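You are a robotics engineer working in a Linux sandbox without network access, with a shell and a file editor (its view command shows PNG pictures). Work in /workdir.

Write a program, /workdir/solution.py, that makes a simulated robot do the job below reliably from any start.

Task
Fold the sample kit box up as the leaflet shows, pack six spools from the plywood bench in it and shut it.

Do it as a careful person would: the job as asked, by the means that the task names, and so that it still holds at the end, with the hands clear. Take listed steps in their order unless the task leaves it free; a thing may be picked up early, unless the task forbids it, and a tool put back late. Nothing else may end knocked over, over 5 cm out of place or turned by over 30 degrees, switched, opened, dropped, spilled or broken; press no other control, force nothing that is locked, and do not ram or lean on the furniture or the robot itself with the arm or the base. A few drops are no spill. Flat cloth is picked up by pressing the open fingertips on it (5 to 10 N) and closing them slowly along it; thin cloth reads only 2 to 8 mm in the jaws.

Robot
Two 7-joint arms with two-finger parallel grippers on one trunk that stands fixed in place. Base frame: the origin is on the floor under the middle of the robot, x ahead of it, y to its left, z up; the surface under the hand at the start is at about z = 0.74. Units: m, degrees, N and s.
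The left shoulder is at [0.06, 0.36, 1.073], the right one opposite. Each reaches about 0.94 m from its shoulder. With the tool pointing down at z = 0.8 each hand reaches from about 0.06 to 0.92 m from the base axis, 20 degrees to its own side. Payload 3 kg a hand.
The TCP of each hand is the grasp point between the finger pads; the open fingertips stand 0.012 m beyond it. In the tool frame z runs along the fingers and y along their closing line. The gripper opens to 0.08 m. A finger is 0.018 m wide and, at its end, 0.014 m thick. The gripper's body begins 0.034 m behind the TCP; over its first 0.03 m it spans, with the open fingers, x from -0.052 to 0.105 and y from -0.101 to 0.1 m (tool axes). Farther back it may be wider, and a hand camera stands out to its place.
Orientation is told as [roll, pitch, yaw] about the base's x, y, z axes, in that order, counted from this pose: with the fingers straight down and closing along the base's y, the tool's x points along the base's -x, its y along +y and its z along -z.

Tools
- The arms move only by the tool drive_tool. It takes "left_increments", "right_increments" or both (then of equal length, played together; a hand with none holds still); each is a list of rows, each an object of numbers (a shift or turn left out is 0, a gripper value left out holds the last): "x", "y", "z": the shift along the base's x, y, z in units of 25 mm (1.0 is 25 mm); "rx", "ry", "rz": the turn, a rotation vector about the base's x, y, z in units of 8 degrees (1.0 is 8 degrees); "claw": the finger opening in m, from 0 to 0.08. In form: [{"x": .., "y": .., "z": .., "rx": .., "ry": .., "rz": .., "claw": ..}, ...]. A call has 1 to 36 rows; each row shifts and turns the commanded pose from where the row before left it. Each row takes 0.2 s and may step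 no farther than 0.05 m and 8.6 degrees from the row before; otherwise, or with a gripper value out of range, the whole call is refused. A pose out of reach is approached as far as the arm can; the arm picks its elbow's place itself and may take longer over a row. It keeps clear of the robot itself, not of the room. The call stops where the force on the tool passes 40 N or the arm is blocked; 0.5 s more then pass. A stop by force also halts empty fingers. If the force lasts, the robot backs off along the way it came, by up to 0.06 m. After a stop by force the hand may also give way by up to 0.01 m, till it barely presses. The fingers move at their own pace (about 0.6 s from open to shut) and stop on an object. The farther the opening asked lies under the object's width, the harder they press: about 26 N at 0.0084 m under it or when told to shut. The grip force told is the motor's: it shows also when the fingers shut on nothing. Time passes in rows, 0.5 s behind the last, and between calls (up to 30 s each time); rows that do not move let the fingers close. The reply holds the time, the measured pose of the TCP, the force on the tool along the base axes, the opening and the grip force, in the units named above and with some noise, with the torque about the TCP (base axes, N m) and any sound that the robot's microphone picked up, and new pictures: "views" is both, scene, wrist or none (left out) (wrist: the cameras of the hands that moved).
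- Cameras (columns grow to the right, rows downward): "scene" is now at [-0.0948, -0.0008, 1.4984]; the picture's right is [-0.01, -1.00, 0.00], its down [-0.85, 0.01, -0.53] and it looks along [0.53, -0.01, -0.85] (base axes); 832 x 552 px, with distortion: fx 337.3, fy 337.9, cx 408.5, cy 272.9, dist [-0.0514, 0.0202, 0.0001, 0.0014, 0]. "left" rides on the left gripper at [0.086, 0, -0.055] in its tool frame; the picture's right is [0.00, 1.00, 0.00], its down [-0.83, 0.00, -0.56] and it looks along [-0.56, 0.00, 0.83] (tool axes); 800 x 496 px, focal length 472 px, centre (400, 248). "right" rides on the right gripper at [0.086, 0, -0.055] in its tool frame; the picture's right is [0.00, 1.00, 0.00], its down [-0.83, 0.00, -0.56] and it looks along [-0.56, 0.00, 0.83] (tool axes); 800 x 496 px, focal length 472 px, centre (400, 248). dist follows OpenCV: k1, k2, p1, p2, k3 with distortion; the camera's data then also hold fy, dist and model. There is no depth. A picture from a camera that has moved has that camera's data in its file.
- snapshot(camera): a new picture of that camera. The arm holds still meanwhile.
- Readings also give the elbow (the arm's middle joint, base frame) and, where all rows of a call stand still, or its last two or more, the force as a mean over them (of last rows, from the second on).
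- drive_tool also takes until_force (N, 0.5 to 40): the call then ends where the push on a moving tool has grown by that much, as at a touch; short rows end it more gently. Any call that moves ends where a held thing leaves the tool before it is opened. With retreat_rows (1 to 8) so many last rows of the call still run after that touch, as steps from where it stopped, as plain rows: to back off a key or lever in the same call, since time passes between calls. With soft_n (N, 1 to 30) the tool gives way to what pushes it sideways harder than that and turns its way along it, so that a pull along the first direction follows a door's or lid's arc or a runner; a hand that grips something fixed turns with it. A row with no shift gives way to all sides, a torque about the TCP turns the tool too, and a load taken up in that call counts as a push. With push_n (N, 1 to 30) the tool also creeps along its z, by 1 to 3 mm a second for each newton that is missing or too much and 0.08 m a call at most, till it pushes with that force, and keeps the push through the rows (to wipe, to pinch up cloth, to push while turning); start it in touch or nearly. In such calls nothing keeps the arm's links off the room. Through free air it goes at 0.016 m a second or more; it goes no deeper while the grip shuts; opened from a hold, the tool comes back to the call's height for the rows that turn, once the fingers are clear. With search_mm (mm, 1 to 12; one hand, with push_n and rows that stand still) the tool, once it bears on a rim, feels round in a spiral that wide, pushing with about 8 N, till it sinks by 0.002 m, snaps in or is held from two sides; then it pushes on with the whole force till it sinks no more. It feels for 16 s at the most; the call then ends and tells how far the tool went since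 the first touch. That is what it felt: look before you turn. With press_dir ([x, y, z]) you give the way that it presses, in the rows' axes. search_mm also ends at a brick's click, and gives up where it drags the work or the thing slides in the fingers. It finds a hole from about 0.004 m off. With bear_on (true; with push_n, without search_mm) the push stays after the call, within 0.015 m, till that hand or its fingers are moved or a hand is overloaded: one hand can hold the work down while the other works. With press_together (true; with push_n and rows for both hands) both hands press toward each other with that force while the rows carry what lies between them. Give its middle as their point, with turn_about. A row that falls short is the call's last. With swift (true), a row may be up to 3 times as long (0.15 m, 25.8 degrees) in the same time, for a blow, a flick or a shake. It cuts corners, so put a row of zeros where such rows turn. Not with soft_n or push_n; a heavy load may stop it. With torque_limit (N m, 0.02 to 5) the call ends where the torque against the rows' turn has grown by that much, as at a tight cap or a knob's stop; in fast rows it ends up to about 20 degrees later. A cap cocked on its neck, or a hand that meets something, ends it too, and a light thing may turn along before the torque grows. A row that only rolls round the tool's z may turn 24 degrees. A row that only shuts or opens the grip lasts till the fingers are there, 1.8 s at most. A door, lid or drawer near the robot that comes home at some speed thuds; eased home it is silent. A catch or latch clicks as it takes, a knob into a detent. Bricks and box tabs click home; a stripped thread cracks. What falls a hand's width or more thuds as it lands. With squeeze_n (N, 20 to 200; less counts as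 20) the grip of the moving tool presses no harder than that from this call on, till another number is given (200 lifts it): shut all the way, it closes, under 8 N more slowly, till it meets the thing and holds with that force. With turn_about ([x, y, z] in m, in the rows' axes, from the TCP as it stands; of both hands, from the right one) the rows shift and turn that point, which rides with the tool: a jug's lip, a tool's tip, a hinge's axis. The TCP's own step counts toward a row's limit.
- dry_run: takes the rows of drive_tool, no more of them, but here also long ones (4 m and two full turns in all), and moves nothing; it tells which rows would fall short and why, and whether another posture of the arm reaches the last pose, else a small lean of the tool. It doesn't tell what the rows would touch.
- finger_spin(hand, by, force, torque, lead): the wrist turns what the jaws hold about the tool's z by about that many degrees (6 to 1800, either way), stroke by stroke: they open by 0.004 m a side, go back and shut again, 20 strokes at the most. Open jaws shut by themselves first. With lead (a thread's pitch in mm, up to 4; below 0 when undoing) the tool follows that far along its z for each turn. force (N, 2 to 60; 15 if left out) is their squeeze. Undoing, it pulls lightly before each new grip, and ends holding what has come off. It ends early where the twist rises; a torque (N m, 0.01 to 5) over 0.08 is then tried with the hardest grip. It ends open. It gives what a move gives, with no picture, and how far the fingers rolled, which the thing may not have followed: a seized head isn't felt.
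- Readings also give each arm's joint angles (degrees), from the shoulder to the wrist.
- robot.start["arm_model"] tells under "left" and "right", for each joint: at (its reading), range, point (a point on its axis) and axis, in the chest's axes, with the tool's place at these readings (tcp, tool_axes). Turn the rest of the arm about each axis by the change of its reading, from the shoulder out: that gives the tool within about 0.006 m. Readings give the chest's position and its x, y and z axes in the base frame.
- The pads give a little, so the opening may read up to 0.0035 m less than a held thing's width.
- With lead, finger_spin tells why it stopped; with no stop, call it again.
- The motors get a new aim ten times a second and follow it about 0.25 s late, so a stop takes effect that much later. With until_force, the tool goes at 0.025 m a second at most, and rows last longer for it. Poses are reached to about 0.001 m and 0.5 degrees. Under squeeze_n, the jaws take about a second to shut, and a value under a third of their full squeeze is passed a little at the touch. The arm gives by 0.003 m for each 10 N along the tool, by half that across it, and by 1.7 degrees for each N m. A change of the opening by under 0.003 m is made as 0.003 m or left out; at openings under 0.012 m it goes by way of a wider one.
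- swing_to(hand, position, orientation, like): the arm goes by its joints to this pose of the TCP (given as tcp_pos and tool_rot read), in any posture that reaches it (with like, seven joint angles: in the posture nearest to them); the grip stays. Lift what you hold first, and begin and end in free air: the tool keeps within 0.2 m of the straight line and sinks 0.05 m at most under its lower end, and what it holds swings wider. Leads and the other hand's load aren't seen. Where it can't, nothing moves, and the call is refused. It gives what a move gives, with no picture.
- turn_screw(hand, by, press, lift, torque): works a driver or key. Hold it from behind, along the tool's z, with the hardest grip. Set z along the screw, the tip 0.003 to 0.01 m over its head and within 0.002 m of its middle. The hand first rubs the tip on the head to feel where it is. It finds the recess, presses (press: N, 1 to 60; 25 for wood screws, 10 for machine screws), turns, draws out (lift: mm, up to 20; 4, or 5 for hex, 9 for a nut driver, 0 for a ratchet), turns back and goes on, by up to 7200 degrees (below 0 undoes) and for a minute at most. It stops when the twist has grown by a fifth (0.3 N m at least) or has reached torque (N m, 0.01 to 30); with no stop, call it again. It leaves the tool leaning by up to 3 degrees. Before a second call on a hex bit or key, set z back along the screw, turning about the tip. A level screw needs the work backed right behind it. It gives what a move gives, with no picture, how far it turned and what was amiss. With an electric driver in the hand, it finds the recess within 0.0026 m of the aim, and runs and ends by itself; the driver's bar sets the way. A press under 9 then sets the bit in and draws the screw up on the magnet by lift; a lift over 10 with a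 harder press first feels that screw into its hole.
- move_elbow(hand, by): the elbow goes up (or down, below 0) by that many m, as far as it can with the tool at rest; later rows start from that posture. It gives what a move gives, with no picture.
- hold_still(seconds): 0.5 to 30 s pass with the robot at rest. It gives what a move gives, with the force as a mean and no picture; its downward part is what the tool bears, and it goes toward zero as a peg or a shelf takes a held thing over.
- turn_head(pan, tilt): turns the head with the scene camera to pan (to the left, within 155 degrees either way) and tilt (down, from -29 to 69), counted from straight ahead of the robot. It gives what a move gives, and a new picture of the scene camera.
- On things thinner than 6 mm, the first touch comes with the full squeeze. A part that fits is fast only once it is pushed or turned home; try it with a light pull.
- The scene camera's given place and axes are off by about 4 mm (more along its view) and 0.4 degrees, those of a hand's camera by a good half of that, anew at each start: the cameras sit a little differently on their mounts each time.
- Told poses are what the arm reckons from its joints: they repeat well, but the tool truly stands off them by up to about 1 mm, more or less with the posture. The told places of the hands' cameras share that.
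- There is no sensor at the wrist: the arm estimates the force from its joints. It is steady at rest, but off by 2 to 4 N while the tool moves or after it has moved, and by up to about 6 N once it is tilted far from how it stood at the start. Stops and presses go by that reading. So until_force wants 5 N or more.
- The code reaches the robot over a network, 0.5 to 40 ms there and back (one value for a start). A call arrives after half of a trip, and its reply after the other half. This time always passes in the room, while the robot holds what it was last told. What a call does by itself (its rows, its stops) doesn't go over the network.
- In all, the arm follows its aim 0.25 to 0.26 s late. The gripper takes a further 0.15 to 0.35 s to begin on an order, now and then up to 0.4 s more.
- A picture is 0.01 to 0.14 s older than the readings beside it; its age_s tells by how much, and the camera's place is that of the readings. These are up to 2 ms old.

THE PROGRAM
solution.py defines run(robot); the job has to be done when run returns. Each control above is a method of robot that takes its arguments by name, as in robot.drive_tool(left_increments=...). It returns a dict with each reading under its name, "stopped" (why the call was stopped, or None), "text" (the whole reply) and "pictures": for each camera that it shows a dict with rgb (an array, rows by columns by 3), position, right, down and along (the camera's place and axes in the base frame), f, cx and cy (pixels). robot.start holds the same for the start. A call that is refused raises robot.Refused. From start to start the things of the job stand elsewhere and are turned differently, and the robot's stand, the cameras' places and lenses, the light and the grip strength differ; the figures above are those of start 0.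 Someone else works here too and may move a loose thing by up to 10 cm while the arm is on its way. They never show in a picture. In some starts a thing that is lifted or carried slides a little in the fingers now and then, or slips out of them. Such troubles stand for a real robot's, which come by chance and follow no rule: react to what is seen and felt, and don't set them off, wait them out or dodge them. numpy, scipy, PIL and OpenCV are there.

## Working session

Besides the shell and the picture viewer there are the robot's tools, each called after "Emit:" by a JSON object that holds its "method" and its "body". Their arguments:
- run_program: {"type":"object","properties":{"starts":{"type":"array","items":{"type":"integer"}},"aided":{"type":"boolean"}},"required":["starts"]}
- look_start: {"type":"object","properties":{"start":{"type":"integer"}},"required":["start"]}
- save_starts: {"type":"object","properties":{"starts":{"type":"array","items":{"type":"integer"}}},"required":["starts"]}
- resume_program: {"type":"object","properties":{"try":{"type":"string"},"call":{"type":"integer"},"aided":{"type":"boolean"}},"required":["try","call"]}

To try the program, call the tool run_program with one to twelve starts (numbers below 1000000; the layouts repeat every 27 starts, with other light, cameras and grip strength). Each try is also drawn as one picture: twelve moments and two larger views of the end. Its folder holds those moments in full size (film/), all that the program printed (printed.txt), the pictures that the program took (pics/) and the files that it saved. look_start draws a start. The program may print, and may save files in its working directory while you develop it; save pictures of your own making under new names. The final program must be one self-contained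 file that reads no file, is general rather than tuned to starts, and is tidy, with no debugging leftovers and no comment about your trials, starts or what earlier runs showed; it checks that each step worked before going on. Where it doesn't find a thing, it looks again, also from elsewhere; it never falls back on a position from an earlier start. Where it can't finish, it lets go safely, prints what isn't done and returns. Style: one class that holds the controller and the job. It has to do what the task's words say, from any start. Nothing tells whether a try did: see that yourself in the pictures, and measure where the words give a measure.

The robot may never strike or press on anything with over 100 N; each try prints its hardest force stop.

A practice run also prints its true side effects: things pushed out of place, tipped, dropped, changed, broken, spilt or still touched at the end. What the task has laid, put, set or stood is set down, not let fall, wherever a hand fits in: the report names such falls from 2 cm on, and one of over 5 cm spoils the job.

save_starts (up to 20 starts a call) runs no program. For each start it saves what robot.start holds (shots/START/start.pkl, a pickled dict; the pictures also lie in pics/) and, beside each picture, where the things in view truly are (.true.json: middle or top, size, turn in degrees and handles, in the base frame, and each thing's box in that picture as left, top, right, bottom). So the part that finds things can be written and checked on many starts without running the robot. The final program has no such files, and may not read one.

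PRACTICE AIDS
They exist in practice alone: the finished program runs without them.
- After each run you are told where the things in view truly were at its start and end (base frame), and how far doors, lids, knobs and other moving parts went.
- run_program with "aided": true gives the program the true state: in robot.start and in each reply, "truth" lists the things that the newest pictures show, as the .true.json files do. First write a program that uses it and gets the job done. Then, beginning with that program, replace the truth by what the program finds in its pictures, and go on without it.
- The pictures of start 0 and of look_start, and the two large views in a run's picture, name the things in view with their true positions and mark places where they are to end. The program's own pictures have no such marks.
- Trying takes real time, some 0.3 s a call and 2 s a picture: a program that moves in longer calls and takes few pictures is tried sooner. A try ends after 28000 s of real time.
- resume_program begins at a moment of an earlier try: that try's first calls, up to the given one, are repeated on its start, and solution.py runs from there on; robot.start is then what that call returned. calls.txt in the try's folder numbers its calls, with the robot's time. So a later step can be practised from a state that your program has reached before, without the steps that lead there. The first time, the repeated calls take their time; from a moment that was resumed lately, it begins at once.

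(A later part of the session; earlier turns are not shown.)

```bash
cd /workdir && ls && cat build.sh && wc -l src/*.py && cat src/1_geo.py src/2_see.py
```

```text
arm.py
build.sh
dev.py
e.py
f.sh
flow.py
g.sh
job.py
k1.py
k2.py
k3.py
k4.py
k5.py
kin.py
kin2.py
lib.py
lid.py
mk.sh
mont.py
old_front.py
old_lid.py
old_lid2.py
p1.py
p2.py
p3.py
p4.py
pics
runs
shots
sim.py
solution.py
src
start0
steps.py
t1.py
t2.py
t3.py
t4.py
t5.py
tab.py
tmp
# sh build.sh            -> final solution.py
# sh build.sh dev        -> with the logging wrapper and e.py
cat src/1_geo.py src/2_see.py src/3_arm.py src/4_ctl.py src/5_job.py src/6_end.py > job.py
if [ "$1" = dev ]; then cat job.py src/dev.py e.py > solution.py; else cp job.py solution.py; fi
  158 src/1_geo.py
  244 src/2_see.py
  156 src/3_arm.py
  320 src/4_ctl.py
  335 src/5_job.py
  260 src/6_end.py
 1473 total
"""Folds the sample kit box as its leaflet shows, packs six spools in it and shuts it.

Lengths are in mm and angles in degrees. Moves are given in the box frame: its origin lies on
the bench under the middle of the box's floor, u runs toward the lid, v to the left and z up.
The box's place and the angle of every crease are measured by fitting a hinged model of the
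blank to the camera pictures. Folded card springs back, so each crease is bent past its goal.
"""
from collections import namedtuple

import cv2
import numpy as np
from scipy.spatial.transform import Rotation

X, Y, Z = np.eye(3)
HANDS = ("left", "right")
OTHER = {"left": "right", "right": "left"}
SIGN = {"left": 1, "right": -1}
DOWN = np.diag([-1.0, 1.0, -1.0])   # tool axes with the fingers down, closing along y
TIP = 12.0                          # fingertips beyond the TCP
FINGER = 14.0                       # thickness of a fingertip
HALF = 1.35                         # half the card's thickness
SPOOL_RADIUS, SPOOL_HEIGHT = 22.0, 24.0

# A hand's aim: the point between its fingertips, its axes, its opening, its travel per row.
Pose = namedtuple("Pose", "tip axes claw step", defaults=(None, None))


class Stopped(Exception):
    """A move or a check within a step went wrong; the step may be tried again."""


class Failed(Exception):
    """The job cannot be finished."""


# ---------------------------------------------------------------- geometry

def sin(angle):
    return np.sin(np.radians(angle))


def cos(angle):
    return np.cos(np.radians(angle))


def unit(angle):
    return np.array([cos(angle), sin(angle)])


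def norm(vectors):
    return np.linalg.norm(vectors, axis=-1)


def turn(axis, angle):
    """Rotation matrices about unit axes; both arguments may be stacks."""
    skew = np.cross(np.eye(3), np.asarray(axis)[..., None, :])
    angle = np.asarray(angle, float)[..., None, None]
    return np.eye(3) + sin(angle) * skew + (1 - cos(angle)) * (skew @ skew)


def turn_between(start, end):
    """The rotation vector that takes one set of axes to another."""
    return Rotation.from_matrix(end @ start.T).as_rotvec(degrees=True)


def turned(vector):
    return Rotation.from_rotvec(vector, degrees=True).as_matrix()


# ---------------------------------------------------------------- the blank

def blank_panels():
    """Each panel's parent, a point and the axis of its crease, and its outline when flat."""
    def strip(u0, v0, u1, v1):
        return [(u0, -v0), (u0, v0), (u1, v1), (u1, -v1)]

    panels = {
        "floor": (None, (0, 0), Z, strip(-71.5, 94, 71.5, 94)),
        "front wall": ("floor", (-71.5, 0), Y, strip(-71.5, 94.2, -114.7, 94.2)),
        "wall top": ("front wall", (-114.7, 0), Y, strip(-114.7, 91, -121.2, 91)),
        "inner wall": ("wall top", (-121.2, 0), Y, strip(-121.2, 91, -162.7, 88.5)),
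        "back wall": ("floor", (71.5, 0), -Y, strip(71.5, 94.2, 114.7, 94.2)),
        "lid": ("back wall", (114.7, 0), -Y, strip(114.7, 89.6, 247.7, 89.6)),
        "flap": ("lid", (247.7, 0), -Y, strip(247.7, 85.2, 282.7, 73.6)),
    }
    for hand, s in SIGN.items():
        side = [(-68.3, 94), (68.3, 94), (68.3, 137.4), (-68.3, 137.4)]
        wing = [(120.2, 89.6), (120.7, 96.6), (126.7, 104.6), (138.7, 114.6), (157.7, 125),
                (228.3, 125), (241.7, 89.6)]
        panels[f"{hand} side"] = ("floor", (0, s * 94), s * X, np.multiply(side, (1, s)))
        panels[f"{hand} wing"] = ("lid", (0, s * 89.6), s * X, np.multiply(wing, (1, s)))
        for end, e, far in (("front", -1, 124.7), ("back", 1, 118.3)):
            ear = [(68.3, 97.5), (far, 97.5), (far, 125), (far - 20, 135.5), (68.3, 135.5)]
            panels[f"{hand} {end} ear"] = (f"{hand} side", (e * 68.3, 0), -e * Y,
                                           np.multiply(ear, (e, s)))
    return panels


PANELS = blank_panels()
NAMES = list(PANELS)
PARENTS = [NAMES.index(panel[0]) if panel[0] else -1 for panel in PANELS.values()]
HINGES = np.array([(*panel[1], 0.0) for panel in PANELS.values()])
AXES = np.array([panel[2] for panel in PANELS.values()])
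# A box state is x, y, z and then one angle a panel; the floor's angle is the box's heading.
SLOT = {name: 3 + i for i, name in enumerate(NAMES)}


def blank_tables(corners=7, spacing=4.0):
    """Arrays that describe the panels as convex slabs, and points along their edges."""
    outlines, planes, printed, samples = [], [], [], []
    carried = np.eye(len(NAMES), dtype=bool)
    for i, panel in enumerate(PANELS.values()):
        if i:
            carried[i] |= carried[PARENTS[i]]
        outline = np.c_[np.array(panel[3], float), np.zeros(len(panel[3]))]
        creases = [j for j in range(1, len(NAMES)) if i in (j, PARENTS[j])]
        bounds, teal = [(*Z, HALF), (*-Z, HALF)], [True, True]
        for a, b in zip(outline, np.roll(outline, -1, 0)):
            along = (b - a) / norm(b - a)
            out = np.cross(along, Z)
            out *= np.sign(out @ (a - outline.mean(0)))
            bounds.append((*out, out @ a))
            teal.append(any(norm(np.cross([a, b] - HINGES[j], AXES[j])).max() < 0.1
                            for j in creases))
            count = max(1, int(norm(b - a) / spacing))
            samples += [(*(a + (b - a) * (k + 0.5) / count + face * Z), *along, i)
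                        for k in range(count) for face in (HALF, -HALF)]
        spare = corners - len(outline)
        outlines.append(np.r_[outline, outline[[-1] * spare]])
        planes.append(bounds + bounds[-1:] * spare)
        printed.append(teal + teal[-1:] * spare)
    samples = np.array(samples)
    samples = samples[(samples[:, 0] > -162) | (abs(abs(samples[:, 1]) - 52) > 21)]  # the tabs
    return (np.array(outlines), np.array(planes), np.array(printed), carried,
            samples[:, :3], samples[:, 3:6], samples[:, 6].astype(int))


OUTLINES, PLANES, PRINTED, CARRIED_BY, EDGE_POINTS, EDGE_WAYS, EDGE_PANELS = blank_tables()


def panel_frames(state):
    """For each panel, the rotation and shift from the flat blank to the base frame."""
    turns = turn(AXES, state[3:])
    shifts = HINGES - np.einsum("nij,nj->ni", turns, HINGES)
    shifts[0] = state[:3] + HALF * Z
    for i in range(1, len(NAMES)):
        shifts[i] = shifts[PARENTS[i]] + turns[PARENTS[i]] @ shifts[i]
        turns[i] = turns[PARENTS[i]] @ turns[i]
    return turns, shifts


def edge_points(state, shrink=1.0):
    """Points along the panels' edges in the base frame, or drawn in toward the panels' middles."""
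    turns, shifts = panel_frames(state)
    points = shrink * EDGE_POINTS + (1 - shrink) * OUTLINES.mean(1)[EDGE_PANELS]
    return np.einsum("nij,nj->ni", turns[EDGE_PANELS], points) + shifts[EDGE_PANELS]


# ---------------------------------------------------------------- pictures

def make_view(name, picture):
    """A picture with its camera's data and the colour measures that the fits use."""
    colours = cv2.GaussianBlur(picture["rgb"].astype(np.float32), (0, 0), 0.8)
    contrast = np.minimum(colours[..., 1], colours[..., 2]) - colours[..., 0]
    return {"name": name, "colours": colours, "contrast": contrast,
            "teal": 2 * contrast / (colours.sum(2) + 20),
            "hidden": np.zeros(contrast.shape, np.float32),
            "told": (1000 * np.array(picture["position"]),
                     np.array([picture[axis] for axis in ("right", "down", "along")])),
            "focal": np.array([picture["f"], picture.get("fy", picture["f"])]),
            "centre": np.array([picture["cx"], picture["cy"]]),
            "dist": picture.get("dist")}


def mount(view, error):
    """Corrects the camera's told place by its mounting error: a shift and a turn, in its axes."""
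    position, axes = view["told"]
    view["position"] = position + error[:3] @ axes
    view["axes"] = turned(error[3:]).T @ axes


def project(view, points):
    """Pixels and depths of points in the base frame."""
    local = (points - view["position"]) @ view["axes"].T
    flat = local[..., :2] / np.maximum(local[..., 2:], 15)
    if view["dist"] is not None:
        k1, k2, p1, p2, k3 = view["dist"]
        x, y = flat[..., 0], flat[..., 1]
        r2 = np.minimum(x * x + y * y, 3)
        gain = 1 + r2 * (k1 + r2 * (k2 + r2 * k3))
        flat = np.stack([x * gain + 2 * p1 * x * y + p2 * (r2 + 2 * x * x),
                         y * gain + 2 * p2 * x * y + p1 * (r2 + 2 * y * y)], -1)
    return flat * view["focal"] + view["centre"], local[..., 2]


def sample(image, pixels, outside=0):
    """Values of an image at a two-dimensional array of pixels."""
    return cv2.remap(image, np.clip(pixels, -9, 9999).astype(np.float32), None, cv2.INTER_LINEAR,
                     borderMode=cv2.BORDER_CONSTANT, borderValue=(outside,) * 3)


def hide(view, balls, radii):
    """Marks the pixels that these balls, which stand for the robot, may cover."""
    pixels, depths = project(view, balls)
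    ranges = norm(balls - view["position"])
    for pixel, depth, distance, radius in zip(pixels, depths, ranges, radii):
        if depth > max(radius, 0.5 * distance):
            size = view["focal"][0] * radius * distance / depth ** 2
            cv2.circle(view["hidden"], tuple(pixel.astype(int).tolist()), int(size) + 2, 1.0, -1)


def overlap(views, state):
    """How well the box's outline in this state covers the teal pixels, in square mm."""
    turns, shifts = panel_frames(state)
    corners = OUTLINES @ turns.transpose(0, 2, 1) + shifts[:, None]
    total = 0.0
    for view in views:
        scale = 2 if view["name"] == "scene" else 4
        if "votes" not in view:
            votes = np.clip(8 * (view["teal"] - 0.15), -1, 1) * (1 - view["hidden"])
            view["votes"] = votes[::scale, ::scale].copy()
            view["area"] = (scale * max(norm(view["position"] - state[:3]), 250)
                            / view["focal"][0]) ** 2
        pixels, depths = project(view, corners)
        mask = np.zeros(view["votes"].shape, np.uint8)
        for polygon in pixels[depths.max(1) > 15]:
            cv2.fillConvexPoly(mask, (polygon * 16 / scale).astype(np.int32), 1, shift=4)
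        total += view["area"] * cv2.mean(view["votes"], mask)[0] * cv2.countNonZero(mask)
    return total


def search(views, state, creases):
    """Coarse fit of the box's place and of the named creases; gives the score and the state."""
    best = overlap(views, state)

    def improve(slot, values):
        nonlocal best, state
        before = best
        for value in values:
            trial = state.copy()
            trial[slot] = value
            score = overlap(views, trial)
            if score > best + 60:
                best, state = score, trial
        return best > before

    for step in (24, 12, 6, 3):
        for name in creases:
            angle = state[SLOT[name]]
            improve(SLOT[name], range(-20 * ("ear" in name), 101, 10) if step > 6
                    else (angle - step, angle + step))
        while any([improve(slot, (state[slot] - size, state[slot] + size))
                   for slot, size in ((0, step), (1, step), (3, step / 3))]):
            pass
    return best, state


def meets_teal(origin, rays, turns, shifts):
    """Whether each ray first meets a printed face of the box, not a cut edge or nothing."""
    normals = PLANES[..., :3] @ turns.transpose(0, 2, 1)
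    room = PLANES[..., 3] + np.einsum("nkj,nj->nk", normals, shifts - origin)
    slopes = (normals @ rays.T + 1e-9).astype(np.float32)
    ranges = room[..., None].astype(np.float32) / slopes
    entries = np.where(slopes < 0, ranges, -np.inf)
    entry = entries.max(1)
    entry[(entry < 0) | (entry > np.where(slopes > 0, ranges, np.inf).min(1))] = np.inf
    panel, ray = entry.argmin(0), np.arange(len(rays))
    return np.isfinite(entry[panel, ray]) & PRINTED[panel, entries[panel, :, ray].argmax(1)]


def teal_borders(view, state):
    """The edge points at which teal ends in this view, with the way out of the teal in pixels."""
    turns, shifts = panel_frames(state)
    points = edge_points(state)
    pixels, depths = project(view, points)
    chosen = np.flatnonzero((depths > 40) & (sample(view["hidden"], pixels[None], 1)[0] == 0))
    ways = np.einsum("nij,nj->ni", turns[EDGE_PANELS[chosen]], EDGE_WAYS[chosen])
    along = project(view, points[chosen] + ways)[0] - pixels[chosen]
    normals = along[:, ::-1] * (1, -1) / (norm(along)[:, None] + 1e-9)
    rays = (points[chosen] - view["position"]) / depths[chosen, None]
    for offset in (0.15, 2.0):
        if not len(chosen):
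            break
        aside = offset * (normals / view["focal"]) @ view["axes"][:2]
        inner, outer = meets_teal(view["position"], np.r_[rays - aside, rays + aside],
                                  turns, shifts).reshape(2, -1)
        keep = inner != outer if offset < 1 else inner & ~outer
        normals = np.where(inner[:, None], normals, -normals)
        chosen, normals, rays = chosen[keep], normals[keep], rays[keep]
    return chosen, normals


def border_errors(view, state, reach):
    """How far the picture's teal borders lie from the model's, looking up to reach mm away.

    Gives the errors in mm (nan where none is found), their derivatives by the state and by the
    camera's mounting error, and each point's panel and pixel size.
    """
    chosen, normals = teal_borders(view, state)
    if not len(chosen):
        return None
    points, panels = edge_points(state)[chosen], EDGE_PANELS[chosen]
    pixels, depths = project(view, points)
    size = depths / view["focal"][0]
    limit = np.clip(reach / size, 2, 40)
    steps = np.arange(-int(limit.max()) - 3, int(limit.max()) + 4)
    lines = pixels[:, None] + normals[:, None] * steps[:, None]
    contrast, teal = sample(view["contrast"], lines), sample(view["teal"], lines)
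    fall = contrast[:, :-2] - contrast[:, 2:]
    before, peak, after = fall[:, :-2], fall[:, 1:-1], fall[:, 2:]
    found = ((peak > before) & (peak >= after) & (peak > 8) & (teal[:, :-4] > 0.15)
             & (teal[:, 4:] < 0.1) & (sample(view["hidden"], lines, 1)[:, 4:] == 0))
    offsets = steps[2:-2] + 0.5 * (after - before) / np.maximum(2 * peak - before - after, 1e-6)
    offsets = np.where(found & (abs(offsets) < limit[:, None]), offsets, np.inf)
    errors = offsets[np.arange(len(points)), abs(offsets).argmin(1)] * size

    slope = np.stack([((project(view, points + 0.1 * axis)[0] - pixels) * normals).sum(1)
                      for axis in np.eye(3)], 1) * 10 * size[:, None]
    turns, shifts = panel_frames(state)
    axes = np.einsum("nij,nj->ni", turns, AXES)
    hinges = np.einsum("nij,nj->ni", turns, HINGES) + shifts
    swept = np.cross(points, slope) @ axes.T - slope @ np.cross(axes, hinges).T
    by_state = np.c_[slope, np.radians(swept) * CARRIED_BY[panels]]
    by_mount = -np.c_[slope @ view["axes"].T,
                      np.radians(np.cross(points - view["position"], slope)) @ view["axes"].T]
    return np.where(np.isfinite(errors), errors, np.nan), by_state, by_mount, panels, size


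def refine(views, state, spread, mounts, mount_spread):
    """Fits the box's state and the cameras' mounting errors to the teal borders.

    The spreads tell how far each value may be off. Gives the state, the mounting errors and,
    for each panel, how many of its border points the pictures should show and how many they do.
    """
    cameras = list(mounts)
    prior = np.r_[state, np.ravel([mounts[name] for name in cameras])]
    stiffness = np.r_[spread, np.ravel([mount_spread[name] for name in cameras])] ** -2.0
    values, n = prior.copy(), len(state)
    for reach in (12, 9, 6, 4, 2.5, 2.5):
        normal, pull = np.diag(stiffness), stiffness * (prior - values)
        expected, matched = np.zeros((2, len(NAMES)))
        for view in views:
            own = n + 6 * cameras.index(view["name"]) + np.arange(6)
            mount(view, values[own])
            borders = border_errors(view, values[:n], reach)
            if borders is None:
                continue
            errors, by_state, by_mount, panels, size = borders
            found = ~np.isnan(errors)
            errors = np.nan_to_num(errors)
            noise = np.hypot(0.4, 0.4 * size)
            weights = found / (3 * noise) ** 2 / (1 + (errors / np.maximum(reach / 4, noise)) ** 2)
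            slopes = np.zeros((len(errors), len(values)))
            slopes[:, :n], slopes[:, own] = by_state, by_mount
            normal += slopes.T @ (slopes * weights[:, None])
            pull += slopes.T @ (weights * errors)
            expected += np.bincount(panels, minlength=len(NAMES))
            matched += np.bincount(panels, found & (abs(errors) < 1 + size), len(NAMES))
        values += np.linalg.solve(normal, pull)
    return values[:n], dict(zip(cameras, values[n:].reshape(-1, 6))), expected, matched


def spools_in(view, centre, half_size, grain):
    """Scores and places of upright spools whose tops lie level with centre, the best first.

    The picture is laid out flat at that height; a spool shows as a round rim about a dark hole.
    """
    xs, ys = (np.arange(-half, half + grain, grain) for half in half_size)
    grid = centre + np.stack([*np.meshgrid(xs, ys, indexing="ij"),
                              np.zeros((len(xs), len(ys)))], -1)
    pixels, depths = project(view, grid)
    seen = (sample(view["hidden"], pixels, 1) == 0) & (depths > 30)
    shades = np.log(sample(view["colours"], pixels) + 15)
    shades = cv2.GaussianBlur(shades, (0, 0), 0.6)
    dx, dy = np.gradient(shades, axis=(0, 1))
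    blur = np.maximum(grain, depths / view["focal"][0])
    strength = (dx * dx + dy * dy).sum(2) + (0.07 * grain / blur) ** 2
    strength[cv2.erode(np.uint8(seen), np.ones((5, 5))) == 0] = np.inf
    even, odd = (dx * dx - dy * dy).sum(2) / strength, (2 * dx * dy).sum(2) / strength

    offsets = grain * np.arange(-int(26 / grain), int(26 / grain) + 1)
    radius, bearing = np.hypot(offsets[:, None], offsets), np.arctan2(offsets, offsets[:, None])

    def mean(image, weights, pattern=1):
        return cv2.filter2D(image.astype(np.float32), -1, weights * pattern / weights.sum())

    def roundness(size):
        ring = np.exp(-0.5 * ((radius - size) / max(0.6, 0.5 * grain)) ** 2)
        return mean(even, ring, np.cos(2 * bearing)) + mean(odd, ring, np.sin(2 * bearing))

    shade = shades.mean(2)
    dark = mean(shade, abs(radius - 8) < 2) - mean(shade, radius < 3)
    score = np.minimum(roundness(SPOOL_RADIUS), 2 * dark) + 0.3 * roundness(4.3)
    score[~seen] = 0
    found = []
    while score.max() > 0.55:
        i = np.unravel_index(score.argmax(), score.shape)
        found.append((float(score[i]), grid[i]))
        score[norm(grid - grid[i]) < 41] = 0
    return found
```

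```bash
cd /workdir && cat src/3_arm.py src/4_ctl.py
```

```text
# ---------------------------------------------------------------- the arms

def make_arm(start, hand):
    """The arm's joints, in the base frame, at the readings that its model is told for."""
    model, chest = start["arm_model"][hand], np.array(start["chest axes"])
    origin = np.array(start["chest position"])
    axes = np.array(model["axis"]) @ chest
    limits = np.array(model["range"])
    limits[3, 0] = 30  # the elbow is straight a little below this
    return {"at": np.array(model["at"]), "limits": limits, "sign": SIGN[hand],
            "points": 1000 * (origin + np.array(model["point"]) @ chest),
            "axes": axes / norm(axes)[:, None],
            "tcp": 1000 * (origin + np.array(model["tcp"]) @ chest),
            "tool": (np.array(model["tool_axes"]) @ chest).T}


def forward(arm, joints):
    """The TCP, the tool's axes, and the joints' points and axes for a stack of postures."""
    turns = turn(arm["axes"], joints - arm["at"])
    shifts = arm["points"][..., None] - turns @ arm["points"][..., None]
    for i in range(1, 7):
        shifts[:, i] = shifts[:, i - 1] + turns[:, i - 1] @ shifts[:, i]
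        turns[:, i] = turns[:, i - 1] @ turns[:, i]
    return (turns[:, 6] @ arm["tcp"] + shifts[:, 6, :, 0], turns[:, 6] @ arm["tool"],
            (turns @ arm["points"][..., None] + shifts)[..., 0],
            (turns @ arm["axes"][..., None])[..., 0])


def follow(arm, joints, tcp, axes, rounds=2):
    """The postures after reaching a pose by the least joint motion, as the arm itself does."""
    for _ in range(rounds):
        now, tool, points, ways = forward(arm, joints)
        jacobian = np.concatenate([np.cross(ways, now[:, None] - points) / 1000, ways], 2)
        error = np.c_[(tcp - now) / 1000, 0.5 * np.cross(tool, axes, axisa=1, axisb=0).sum(1)]
        square = jacobian.transpose(0, 2, 1) @ jacobian + 1e-4 * np.eye(6)
        change = np.degrees(jacobian @ np.linalg.solve(square, error[..., None]))[..., 0]
        joints = joints + change / np.maximum(1, norm(change) / 40)[:, None]
    return joints


def postures_for(arm, tcp, axes, count=90):
    """A spread of postures that reach this pose."""
    scatter = np.random.default_rng(0).uniform(-1, 1, (count, 7))
    seeds = (0, 0, 0, 130, 0, 60, -45) + scatter * (130, 70, 130, 30, 90, 40, 160)
    joints = follow(arm, seeds, tcp, axes, 20)
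    middle, half = arm["limits"].mean(1), np.ptp(arm["limits"], axis=1) / 2
    joints = (joints - middle + 180) % 360 - 180 + middle
    now, tool = forward(arm, joints)[:2]
    good = (norm(now - tcp) < 1) & (abs(tool - axes).max((1, 2)) < 0.01)
    return joints[good & (abs(joints - middle) < half).all(1)]


# The links as capsules: mount, two shoulder parts, upper arm, elbow, two forearm parts, three
# wrist parts, the hand and its camera.
RADII = np.array([65, 60, 60, 60, 60, 58, 36, 50, 48, 46, 32, 20])


def capsules(arm, joints):
    """The two ends of each link's capsule, for a stack of postures."""
    tcp, tool, points, ways = forward(arm, joints)
    shoulder, elbow, wrist = points[:, 1], points[:, 3], points[:, 4]
    x, y, z = tool.transpose(2, 0, 1)

    def along(axis, way):
        return axis * np.sign((axis * way).sum(1))[:, None]

    upper, fore = along(ways[:, 2], elbow - shoulder), along(ways[:, 4], wrist - elbow)
    bulge = -arm["sign"] * ways[:, 5]
    flange = tcp - z * ((tcp - wrist) * z).sum(1)[:, None]
    return np.array([
        (shoulder - 300 * Z, shoulder - 150 * Z), (shoulder - 150 * Z, shoulder),
        (shoulder - 65 * ways[:, 1], shoulder + 65 * ways[:, 1]),
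        (shoulder + 50 * upper, shoulder + 250 * upper),
        (elbow - 60 * ways[:, 3], elbow + 60 * ways[:, 3]),
        (wrist - 330 * fore, wrist - 210 * fore),
        (wrist - 200 * fore + 60 * bulge, wrist + 90 * bulge),
        (wrist + 60 * bulge, wrist + 70 * bulge), (wrist + 20 * bulge, wrist - 20 * bulge),
        (flange - 45 * z, flange + 90 * z), (tcp - 72 * z - 72 * y, tcp - 72 * z + 72 * y),
        (tcp - 62 * z - 35 * x, tcp - 60 * z + 88 * x)]).transpose(2, 0, 1, 3)


def gaps(first, second, first_links, second_links):
    """The distances between the chosen capsules of two stacks, each against each."""
    a, b = first[..., first_links, None, :, :], second[..., None, second_links, :, :]
    da, db, apart = a[..., 1, :] - a[..., 0, :], b[..., 1, :] - b[..., 0, :], a[..., 0, :] - b[..., 0, :]
    aa, bb, ab, ar, br = (np.einsum("...i,...i", p, q) for p, q in
                          ((da, da), (db, db), (da, db), (da, apart), (db, apart)))
    s = np.clip((ab * br - ar * bb) / (aa * bb - ab * ab + 1e-6), 0, 1)
    t = np.clip((ab * s + br) / bb, 0, 1)
    s = np.clip((ab * t - ar) / aa, 0, 1)
    distances = norm(apart + da * s[..., None] - db * t[..., None])
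    return distances - RADII[first_links, None] - RADII[second_links]


def hand_room(pose, points):
    """How far the hand in this pose stays from the points; its body is given 6 mm more."""
    local = (points - pose.tip) @ pose.axes
    local = np.c_[local[:, 0], abs(local[:, 1]), -local[:, 2]]
    jaw = pose.claw / 2
    parts = np.array([
        [(-9, jaw, 0), (9, jaw + 14, 17)], [(-10, jaw, 17), (10, jaw + 17, 23)],
        [(-10, jaw, 23), (10, jaw + 21, 29)], [(-11, jaw, 29), (11, jaw + 26, 46)],
        [(-37, 0, 42), (37, 107, 300)], [(-58, 0, 49), (111, 26, 100)]])
    outside = np.maximum(parts[:, None, 0] - local, local - parts[:, None, 1])
    return (norm(np.maximum(outside, 0)) + np.minimum(outside.max(2), 0)).min()


# ---------------------------------------------------------------- ways to hold a hand

def upright(heading, lean=0, axis=X):
    """Fingers down, turned about z, then leant about an axis of the box frame."""
    return turn(axis, lean) @ turn(Z, heading) @ DOWN


def across(hand, lean=10):
    """Fingers down and closing along u, the camera on the hand's own side, leaning outward."""
    return upright(-90 * SIGN[hand], -lean * SIGN[hand])


def fork(hand, tilt=85, heading=0):
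    """Fingers pointing inward from the hand's own side and closing along u, the camera on top."""
    return turn(Z, heading * SIGN[hand]) @ upright(90 * SIGN[hand], -tilt * SIGN[hand])


def front_point(wall, top, inner, along, off=HALF):
    """u and z of a point on the outer face of the inner wall, for the three creases' angles."""
    point = np.array([-71.5, HALF])
    for length, angle in ((43.2, wall), (6.5, wall + top), (along, wall + top + inner)):
        point = point + length * unit(180 - angle)
    return point + off * unit(270 - angle)


def lid_point(wall, lid, along, off=0):
    """u and z of a point along the lid and off its inner side, for the two creases' angles."""
    return (np.array([71.5, HALF]) + 43.2 * unit(wall) + along * unit(wall + lid)
            + off * unit(wall + lid + 90))


def behind_lid(hand, wall, out=110):
    """The shut fork, behind the root of the lid's wing, with the back wall at this angle."""
    u, z = lid_point(wall, np.interp(wall, (30, 90), (5, 8)), np.interp(wall, (40, 90), (66, 52)),
                     -HALF)
    axes = fork(hand, np.interp(wall, (40, 70), (72, 85)), np.interp(wall, (40, 80), (22, 0)))
    return Pose((u + FINGER, SIGN[hand] * out, z - np.interp(wall, (70, 90), (9, 0))), axes, 0)


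def shifted(pose, u=0, v=0, z=0, **changes):
    return pose._replace(tip=np.add(pose.tip, (u, v, z)), **changes)


def pressing(pose, depth):
    """The way down to a pose at which the fingers touch, and on by a depth that sets the force."""
    return [shifted(pose, z=62), shifted(pose, z=7, step=20), shifted(pose, step=1.5),
            shifted(pose, z=-depth, step=2)]


# ---------------------------------------------------------------- the job

CAMERAS = ("scene", "left", "right")
MOUNT_SPREAD = {"scene": np.array([4, 4, 6, 0.45, 0.45, 0.45]),
                **{hand: np.repeat([2.5, 0.25], 3) for hand in HANDS}}
FRONT = ("front wall", "wall top", "inner wall")
GRIP_DEPTH = 10.0   # how far below its top the fingertips take a spool
PLACES = [(u, v) for u in (27, -23) for v in (52, -52, 0)]   # for the spools, in the box frame


class BoxPacker:
    """Holds the robot, what is known of the box and the spools, and the steps of the job."""

    def __init__(self, robot):
        self.robot = robot
        self.reading = robot.start
        self.arms = {hand: make_arm(robot.start, hand) for hand in HANDS}
        self.aims = {hand: self.measured(hand) for hand in HANDS}
        self.mounts = {name: np.zeros(6) for name in CAMERAS}
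        self.box = np.r_[450.0, 0.0, 740.0, np.zeros(len(NAMES))]
        self.views = []
        self.spools = []         # base-frame places of the tops of the spools seen last
        self.parks = {}          # where each hand's TCP waits between steps
        self.leaflet = np.inf    # x of the leaflet's foot
        self.script = None       # the rows of a step, while it is only being rehearsed
        self.carrying = False

    # ------------------------------------------------------------ frames and readings

    def measured(self, hand):
        angles = self.reading[f"{hand}_tool_rot"]
        return (1000 * np.array(self.reading[f"{hand}_tcp_pos"]),
                Rotation.from_euler("xyz", angles, degrees=True).as_matrix() @ DOWN)

    def joints(self, hand):
        return np.array([self.reading[f"{hand}_joint angles"]], float)

    def opening(self, hand):
        return 1000 * self.reading[f"{hand}_opening"]

    def force(self, hand):
        return np.array(self.reading[f"{hand}_wrist_force"]) @ turn(Z, self.box[3])

    def angle(self, crease):
        return self.box[SLOT[crease]]

    def in_box(self, points):
        return (points - self.box[:3]) @ turn(Z, self.box[3])

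    def in_base(self, pose):
        heading = turn(Z, self.box[3])
        axes = heading @ pose.axes
        return self.box[:3] + heading @ pose.tip - TIP * axes[:, 2], axes

    def here(self, hand):
        """The hand's pose in the box frame."""
        tcp, axes = self.measured(hand) if self.script is None else self.aims[hand]
        return Pose(self.in_box(tcp + TIP * axes[:, 2]),
                    turn(Z, -self.box[3]) @ self.aims[hand][1])

    def require(self, condition, trouble):
        if self.script is None and not condition:
            raise Stopped(trouble)

    # ------------------------------------------------------------ moving

    def go(self, paths, step=30, hold=0, **options):
        """Takes each hand through its poses, all hands in time with each other."""
        goals = []
        for i in range(max(map(len, paths.values()))):
            poses = {hand: path[min(i, len(path) - 1)] for hand, path in paths.items()}
            goals.append(({hand: (*self.in_base(pose), pose.claw) for hand, pose in poses.items()},
                          min(pose.step or step for pose in poses.values())))
        self.travel(goals + goals[-1:] * hold, **options)

    def travel(self, goals, **options):
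        """Cuts the way through goals in the base frame into rows, and drives or records them."""
        rows, aims = [], dict(self.aims)
        for goal, step in goals:
            for hand, (_, axes, _) in goal.items():
                if aims[hand] is None:
                    aims[hand] = self.parks[hand], axes
                    self.script.insert(0, {hand: (*aims[hand], None)})
            ways = {hand: (tcp - aims[hand][0], turn_between(aims[hand][1], axes))
                    for hand, (tcp, axes, _) in goal.items()}
            step = step if self.script is None else 30
            count = int(max(np.ceil(max(norm(shift) / step, norm(spin) / 8, 1) - 1e-6)
                            for shift, spin in ways.values()))
            rows += [{hand: (aims[hand][0] + shift * k / count,
                             turned(spin * k / count) @ aims[hand][1], goal[hand][2])
                      for hand, (shift, spin) in ways.items()} for k in range(1, count + 1)]
            aims.update({hand: aim[:2] for hand, aim in goal.items()})
        if self.script is None:
            self.drive(rows, **options)
        else:
            self.script += rows
            self.aims = aims

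    def drive(self, rows, **options):
        """Plays rows of aims. Card that slides out from between the fingers is no reason to end."""
        resumed = 0
        while rows:
            batch, rows = rows[:36], rows[36:]
            increments = {f"{hand}_increments": [] for hand in batch[0]}
            for row in batch:
                for hand, (tcp, axes, claw) in row.items():
                    change = np.r_[(tcp - self.aims[hand][0]) / 25,
                                   turn_between(self.aims[hand][1], axes) / 8]
                    increment = dict(zip(("x", "y", "z", "rx", "ry", "rz"), change.tolist()))
                    if claw is not None:
                        increment["claw"] = float(np.clip(claw, 0, 80)) / 1000
                    increments[f"{hand}_increments"].append(increment)
                    self.aims[hand] = tcp, axes
            self.reading = self.robot.drive_tool(**increments, **options)
            why = self.reading["stopped"]
            if not why:
                if any(norm(self.measured(hand)[0] - self.aims[hand][0]) > 20 for hand in HANDS):
                    self.aims = {hand: self.measured(hand) for hand in HANDS}
                    raise Stopped("a pose was out of reach")
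                continue
            still = {hand: (*aim, None) for hand, aim in self.aims.items() if hand not in batch[0]}
            self.aims = {hand: self.measured(hand) for hand in HANDS}
            if "left the tool" not in why and "until_force" in options:
                return
            if "left the tool" not in why or self.carrying or resumed == 3:
                raise Stopped(why)
            resumed += 1
            done = int(why.split("row ")[1].split()[0]) - 1
            if still:
                self.travel([(still, 3)])
            self.travel([(batch[done], 5)])
            rows = batch[done + 1:] + rows

    def wait(self, seconds):
        if self.script is None:
            self.reading = self.robot.hold_still(seconds=seconds)

    def lifted(self, hand, height):
        """The way straight up from where the hand is."""
        pose = self.here(hand)
        return [shifted(pose, z=2), shifted(pose, z=height - pose.tip[2])]

    def park(self, hands=HANDS):
        away = [hand for hand in hands if norm(self.aims[hand][0] - self.parks[hand]) > 1]
        if away:
            self.travel([({hand: (self.parks[hand], self.aims[hand][1], None) for hand in away}, 45)])

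    def back_off(self):
        """Lets go of whatever is held, draws the fingers back and parks the hands."""
        self.carrying = False
        for _ in range(3):
            self.aims = {hand: self.measured(hand) for hand in HANDS}
            away = [hand for hand in HANDS if norm(self.aims[hand][0] - self.parks[hand]) > 20]
            try:
                for hand in sorted(away, key=lambda hand: -self.aims[hand][0][2]):
                    pose = self.here(hand)._replace(claw=self.opening(hand) + 14)
                    drawn = shifted(pose, *(-50 * pose.axes[:, 2]))
                    self.go({hand: [shifted(pose, z=1)] * 4 + [drawn._replace(step=8)]})
                return self.park()
            except Stopped as trouble:
                print(f"While backing off: {trouble}")

    # ------------------------------------------------------------ choosing postures

    def margins(self, hand, joints):
        """For each posture, in mm, the least room to joint limits, own arm, bench and leaflet."""
        arm = self.arms[hand]
        links = capsules(arm, joints)
        limit = np.minimum(joints - arm["limits"][:, 0], arm["limits"][:, 1] - joints).min(1)
        own = gaps(links, links, slice(6, None), slice(0, 3)).min((1, 2))
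        bench = (links[:, 4:10, :, 2].min(2) - RADII[4:10]).min(1) - self.box[2] - SPOOL_HEIGHT
        ahead = links[:, 4:, :, [0, 2]] - (self.leaflet, self.box[2])
        slope = unit(70)
        leaflet = norm(ahead - np.clip(ahead @ slope, 0, 282)[..., None] * slope)
        leaflet = np.where((ahead @ unit(-20) > 0) & (ahead @ slope < 282), -leaflet, leaflet)
        leaflet = (leaflet.min(2) - RADII[4:]).min(1)
        side = 720 - abs(links[:, 4, :, 1]).max(1) - RADII[4]
        return np.array([3 * (limit - 1), own - 38, bench + 10, leaflet + 5, side]), links

    def rehearse(self, step, arguments):
        """The aims that a step would take each of its hands through, from their parks and back."""
        aims, self.aims, self.script = self.aims, dict.fromkeys(HANDS), []
        try:
            step(*arguments)
            hands = [hand for hand in HANDS if self.aims[hand] is not None]
            self.park(hands)
            rows, now = [], {}
            for row in self.script:
                now = {**now, **row}
                if len(now) == len(hands) and (not rows or any(
                        norm(now[hand][0] - rows[-1][hand][0]) > 10
                        or abs(now[hand][1] - rows[-1][hand][1]).max() > 0.06 for hand in hands)):
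                    rows.append(now)
            return {hand: [row[hand][:2] for row in rows] for hand in hands}
        finally:
            self.aims, self.script = aims, None

    def options_for(self, hand, path, keep=10):
        """The best postures to start a path in: the postures, their merits and their links."""
        arm, now = self.arms[hand], self.joints(hand)
        starts = postures_for(arm, *path[0])
        starts = np.r_[follow(arm, now, *path[0], 20), starts]
        merit = np.full(len(starts), 25.0)
        for share in np.linspace(0.1, 0.9, 5):
            between = now + share * (starts - now)
            stray = forward(arm, between)[0] - path[0][0]
            merit = np.min([merit, self.margins(hand, between)[0].min(0) + 10,
                            150 - norm(stray), 55 + stray[:, 2]], 0)
        joints, track = starts, []
        for tcp, axes in path:
            joints = follow(arm, joints, tcp, axes)
            margins, links = self.margins(hand, joints)
            merit = np.min([merit, *margins, 30 - 10 * norm(forward(arm, joints)[0] - tcp)], 0)
            track.append(links)
        best = np.argsort(-merit + 0.02 * abs(starts - now).max(1))
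        chosen = []
        for i in best:
            if len(chosen) < keep and all(abs(starts[i] - starts[j]).max() > 12 for j in chosen):
                chosen.append(i)
        return starts[chosen], merit[chosen], np.array(track)[:, chosen]

    def plan(self, paths):
        """The merit of the best pair of starting postures for these paths, and those postures."""
        found = {hand: self.options_for(hand, paths[hand]) if hand in paths else
                 (self.joints(hand), np.array([25.0]),
                  capsules(self.arms[hand], self.joints(hand))[None]) for hand in HANDS}
        (lefts, left_merit, left), (rights, right_merit, right) = found["left"], found["right"]
        between = gaps(left[:, :, None], right[:, None], slice(5, None), slice(5, None))
        between[..., -2:, -2:] = np.inf  # the steps themselves keep the two hands apart
        merit = np.minimum(np.minimum(left_merit[:, None], right_merit),
                           between.min((0, 3, 4)) - 25)
        effort = (abs(lefts - self.joints("left")).max(1)[:, None]
                  + abs(rights - self.joints("right")).max(1))
        i, j = np.unravel_index((merit - 0.02 * effort).argmax(), merit.shape)
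        return merit[i, j], {"left": lefts[i], "right": rights[j]}

    def perform(self, step, variants):
        """Does a step in the first of its variants that leaves the arms room, or else the best."""
        best = None
        for arguments in variants:
            paths = self.rehearse(step, arguments)
            merit, postures = self.plan(paths)
            if best is None or merit > best[0] + 2:
                best = merit, postures, paths, arguments
            if merit > 12:
                break
        self.require(best, "there is no room for the hand")
        _, postures, paths, arguments = best
        for hand, path in paths.items():
            if abs(postures[hand] - self.joints(hand)).max() > 2:
                self.swing(hand, *path[0], postures[hand])
        step(*arguments)
        self.park()

    def swing(self, hand, tcp, axes, posture):
        angles = Rotation.from_matrix(axes @ DOWN).as_euler("xyz", degrees=True)
        self.reading = self.robot.swing_to(hand=hand, position=(tcp / 1000).tolist(),
                                           orientation=angles.tolist(), like=posture.tolist())
        self.aims[hand] = self.measured(hand) if self.reading["stopped"] else (tcp, axes)
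        self.require(not self.reading["stopped"], self.reading["stopped"])

    # ------------------------------------------------------------ looking

    def photograph(self, cameras=CAMERAS):
        """New views, with the pixels marked that the robot itself may cover."""
        balls, radii = [], []
        for hand in HANDS:
            links = capsules(self.arms[hand], self.joints(hand))[0]
            for share in np.linspace(0, 1, 6):
                balls += list(links[:, 0] + share * (links[:, 1] - links[:, 0]))
                radii += list(RADII + 3)
            tcp, axes = self.measured(hand)
            for aside, back, radius in ((7, -6, 12), (8, 3, 13), (14, 14, 15), (16, 28, 17)):
                balls += [tcp + axes @ (0, s * (self.opening(hand) / 2 + aside), -back)
                          for s in (1, -1)]
                radii += [radius] * 2
        views = []
        for name in cameras:
            views.append(make_view(name, self.robot.snapshot(camera=name)["pictures"][name]))
            mount(views[-1], self.mounts[name])
            hide(views[-1], np.array(balls), radii)
        return views

    def fit_box(self, views, guesses, creases=(), calibrate=False):
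        """Fits the box to the views, from the likeliest guess. Tells whether they bear it out."""
        state = max((search(views, guess, creases) for guess in guesses), key=lambda x: x[0])[1]
        spread = np.r_[20, 20, 1.0 if calibrate else 0.02, 10, np.full(len(NAMES) - 1, 1.5)]
        if calibrate:
            spread[4:] = 0.05
        free = [SLOT[name] for name in creases]
        spread[free] = 12
        slack = {name: MOUNT_SPREAD[name] * (1 if calibrate else 0.05) for name in CAMERAS}
        fitted, mounts, expected, matched = refine(views, state, spread, self.mounts, slack)
        if matched.sum() < max(60, 0.55 * expected.sum()):
            return False
        state[[0, 1, 3] + free] = fitted[[0, 1, 3] + free]
        if calibrate:
            state[2], self.mounts = fitted[2], mounts
        self.box = state
        return True

    def look(self, hoped=None):
        """Measures the box's place, and the angles of the creases that hoped gives a guess for."""
        if self.script is not None:
            return
        guesses = [self.box.copy()]
        if hoped:
            guesses.insert(0, self.box.copy())
            guesses[0][[SLOT[name] for name in hoped]] = list(hoped.values())
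        self.views = self.photograph()
        self.require(self.fit_box(self.views, guesses, list(hoped or ())),
                     "the pictures do not show the box as it should be")

    def look_before_touching(self, hoped=None):
        before = self.box.copy()
        self.look(hoped)
        self.require(norm(self.box[:2] - before[:2]) < 20 and abs(self.box[3] - before[3]) < 6,
                     "the box has been moved")
```

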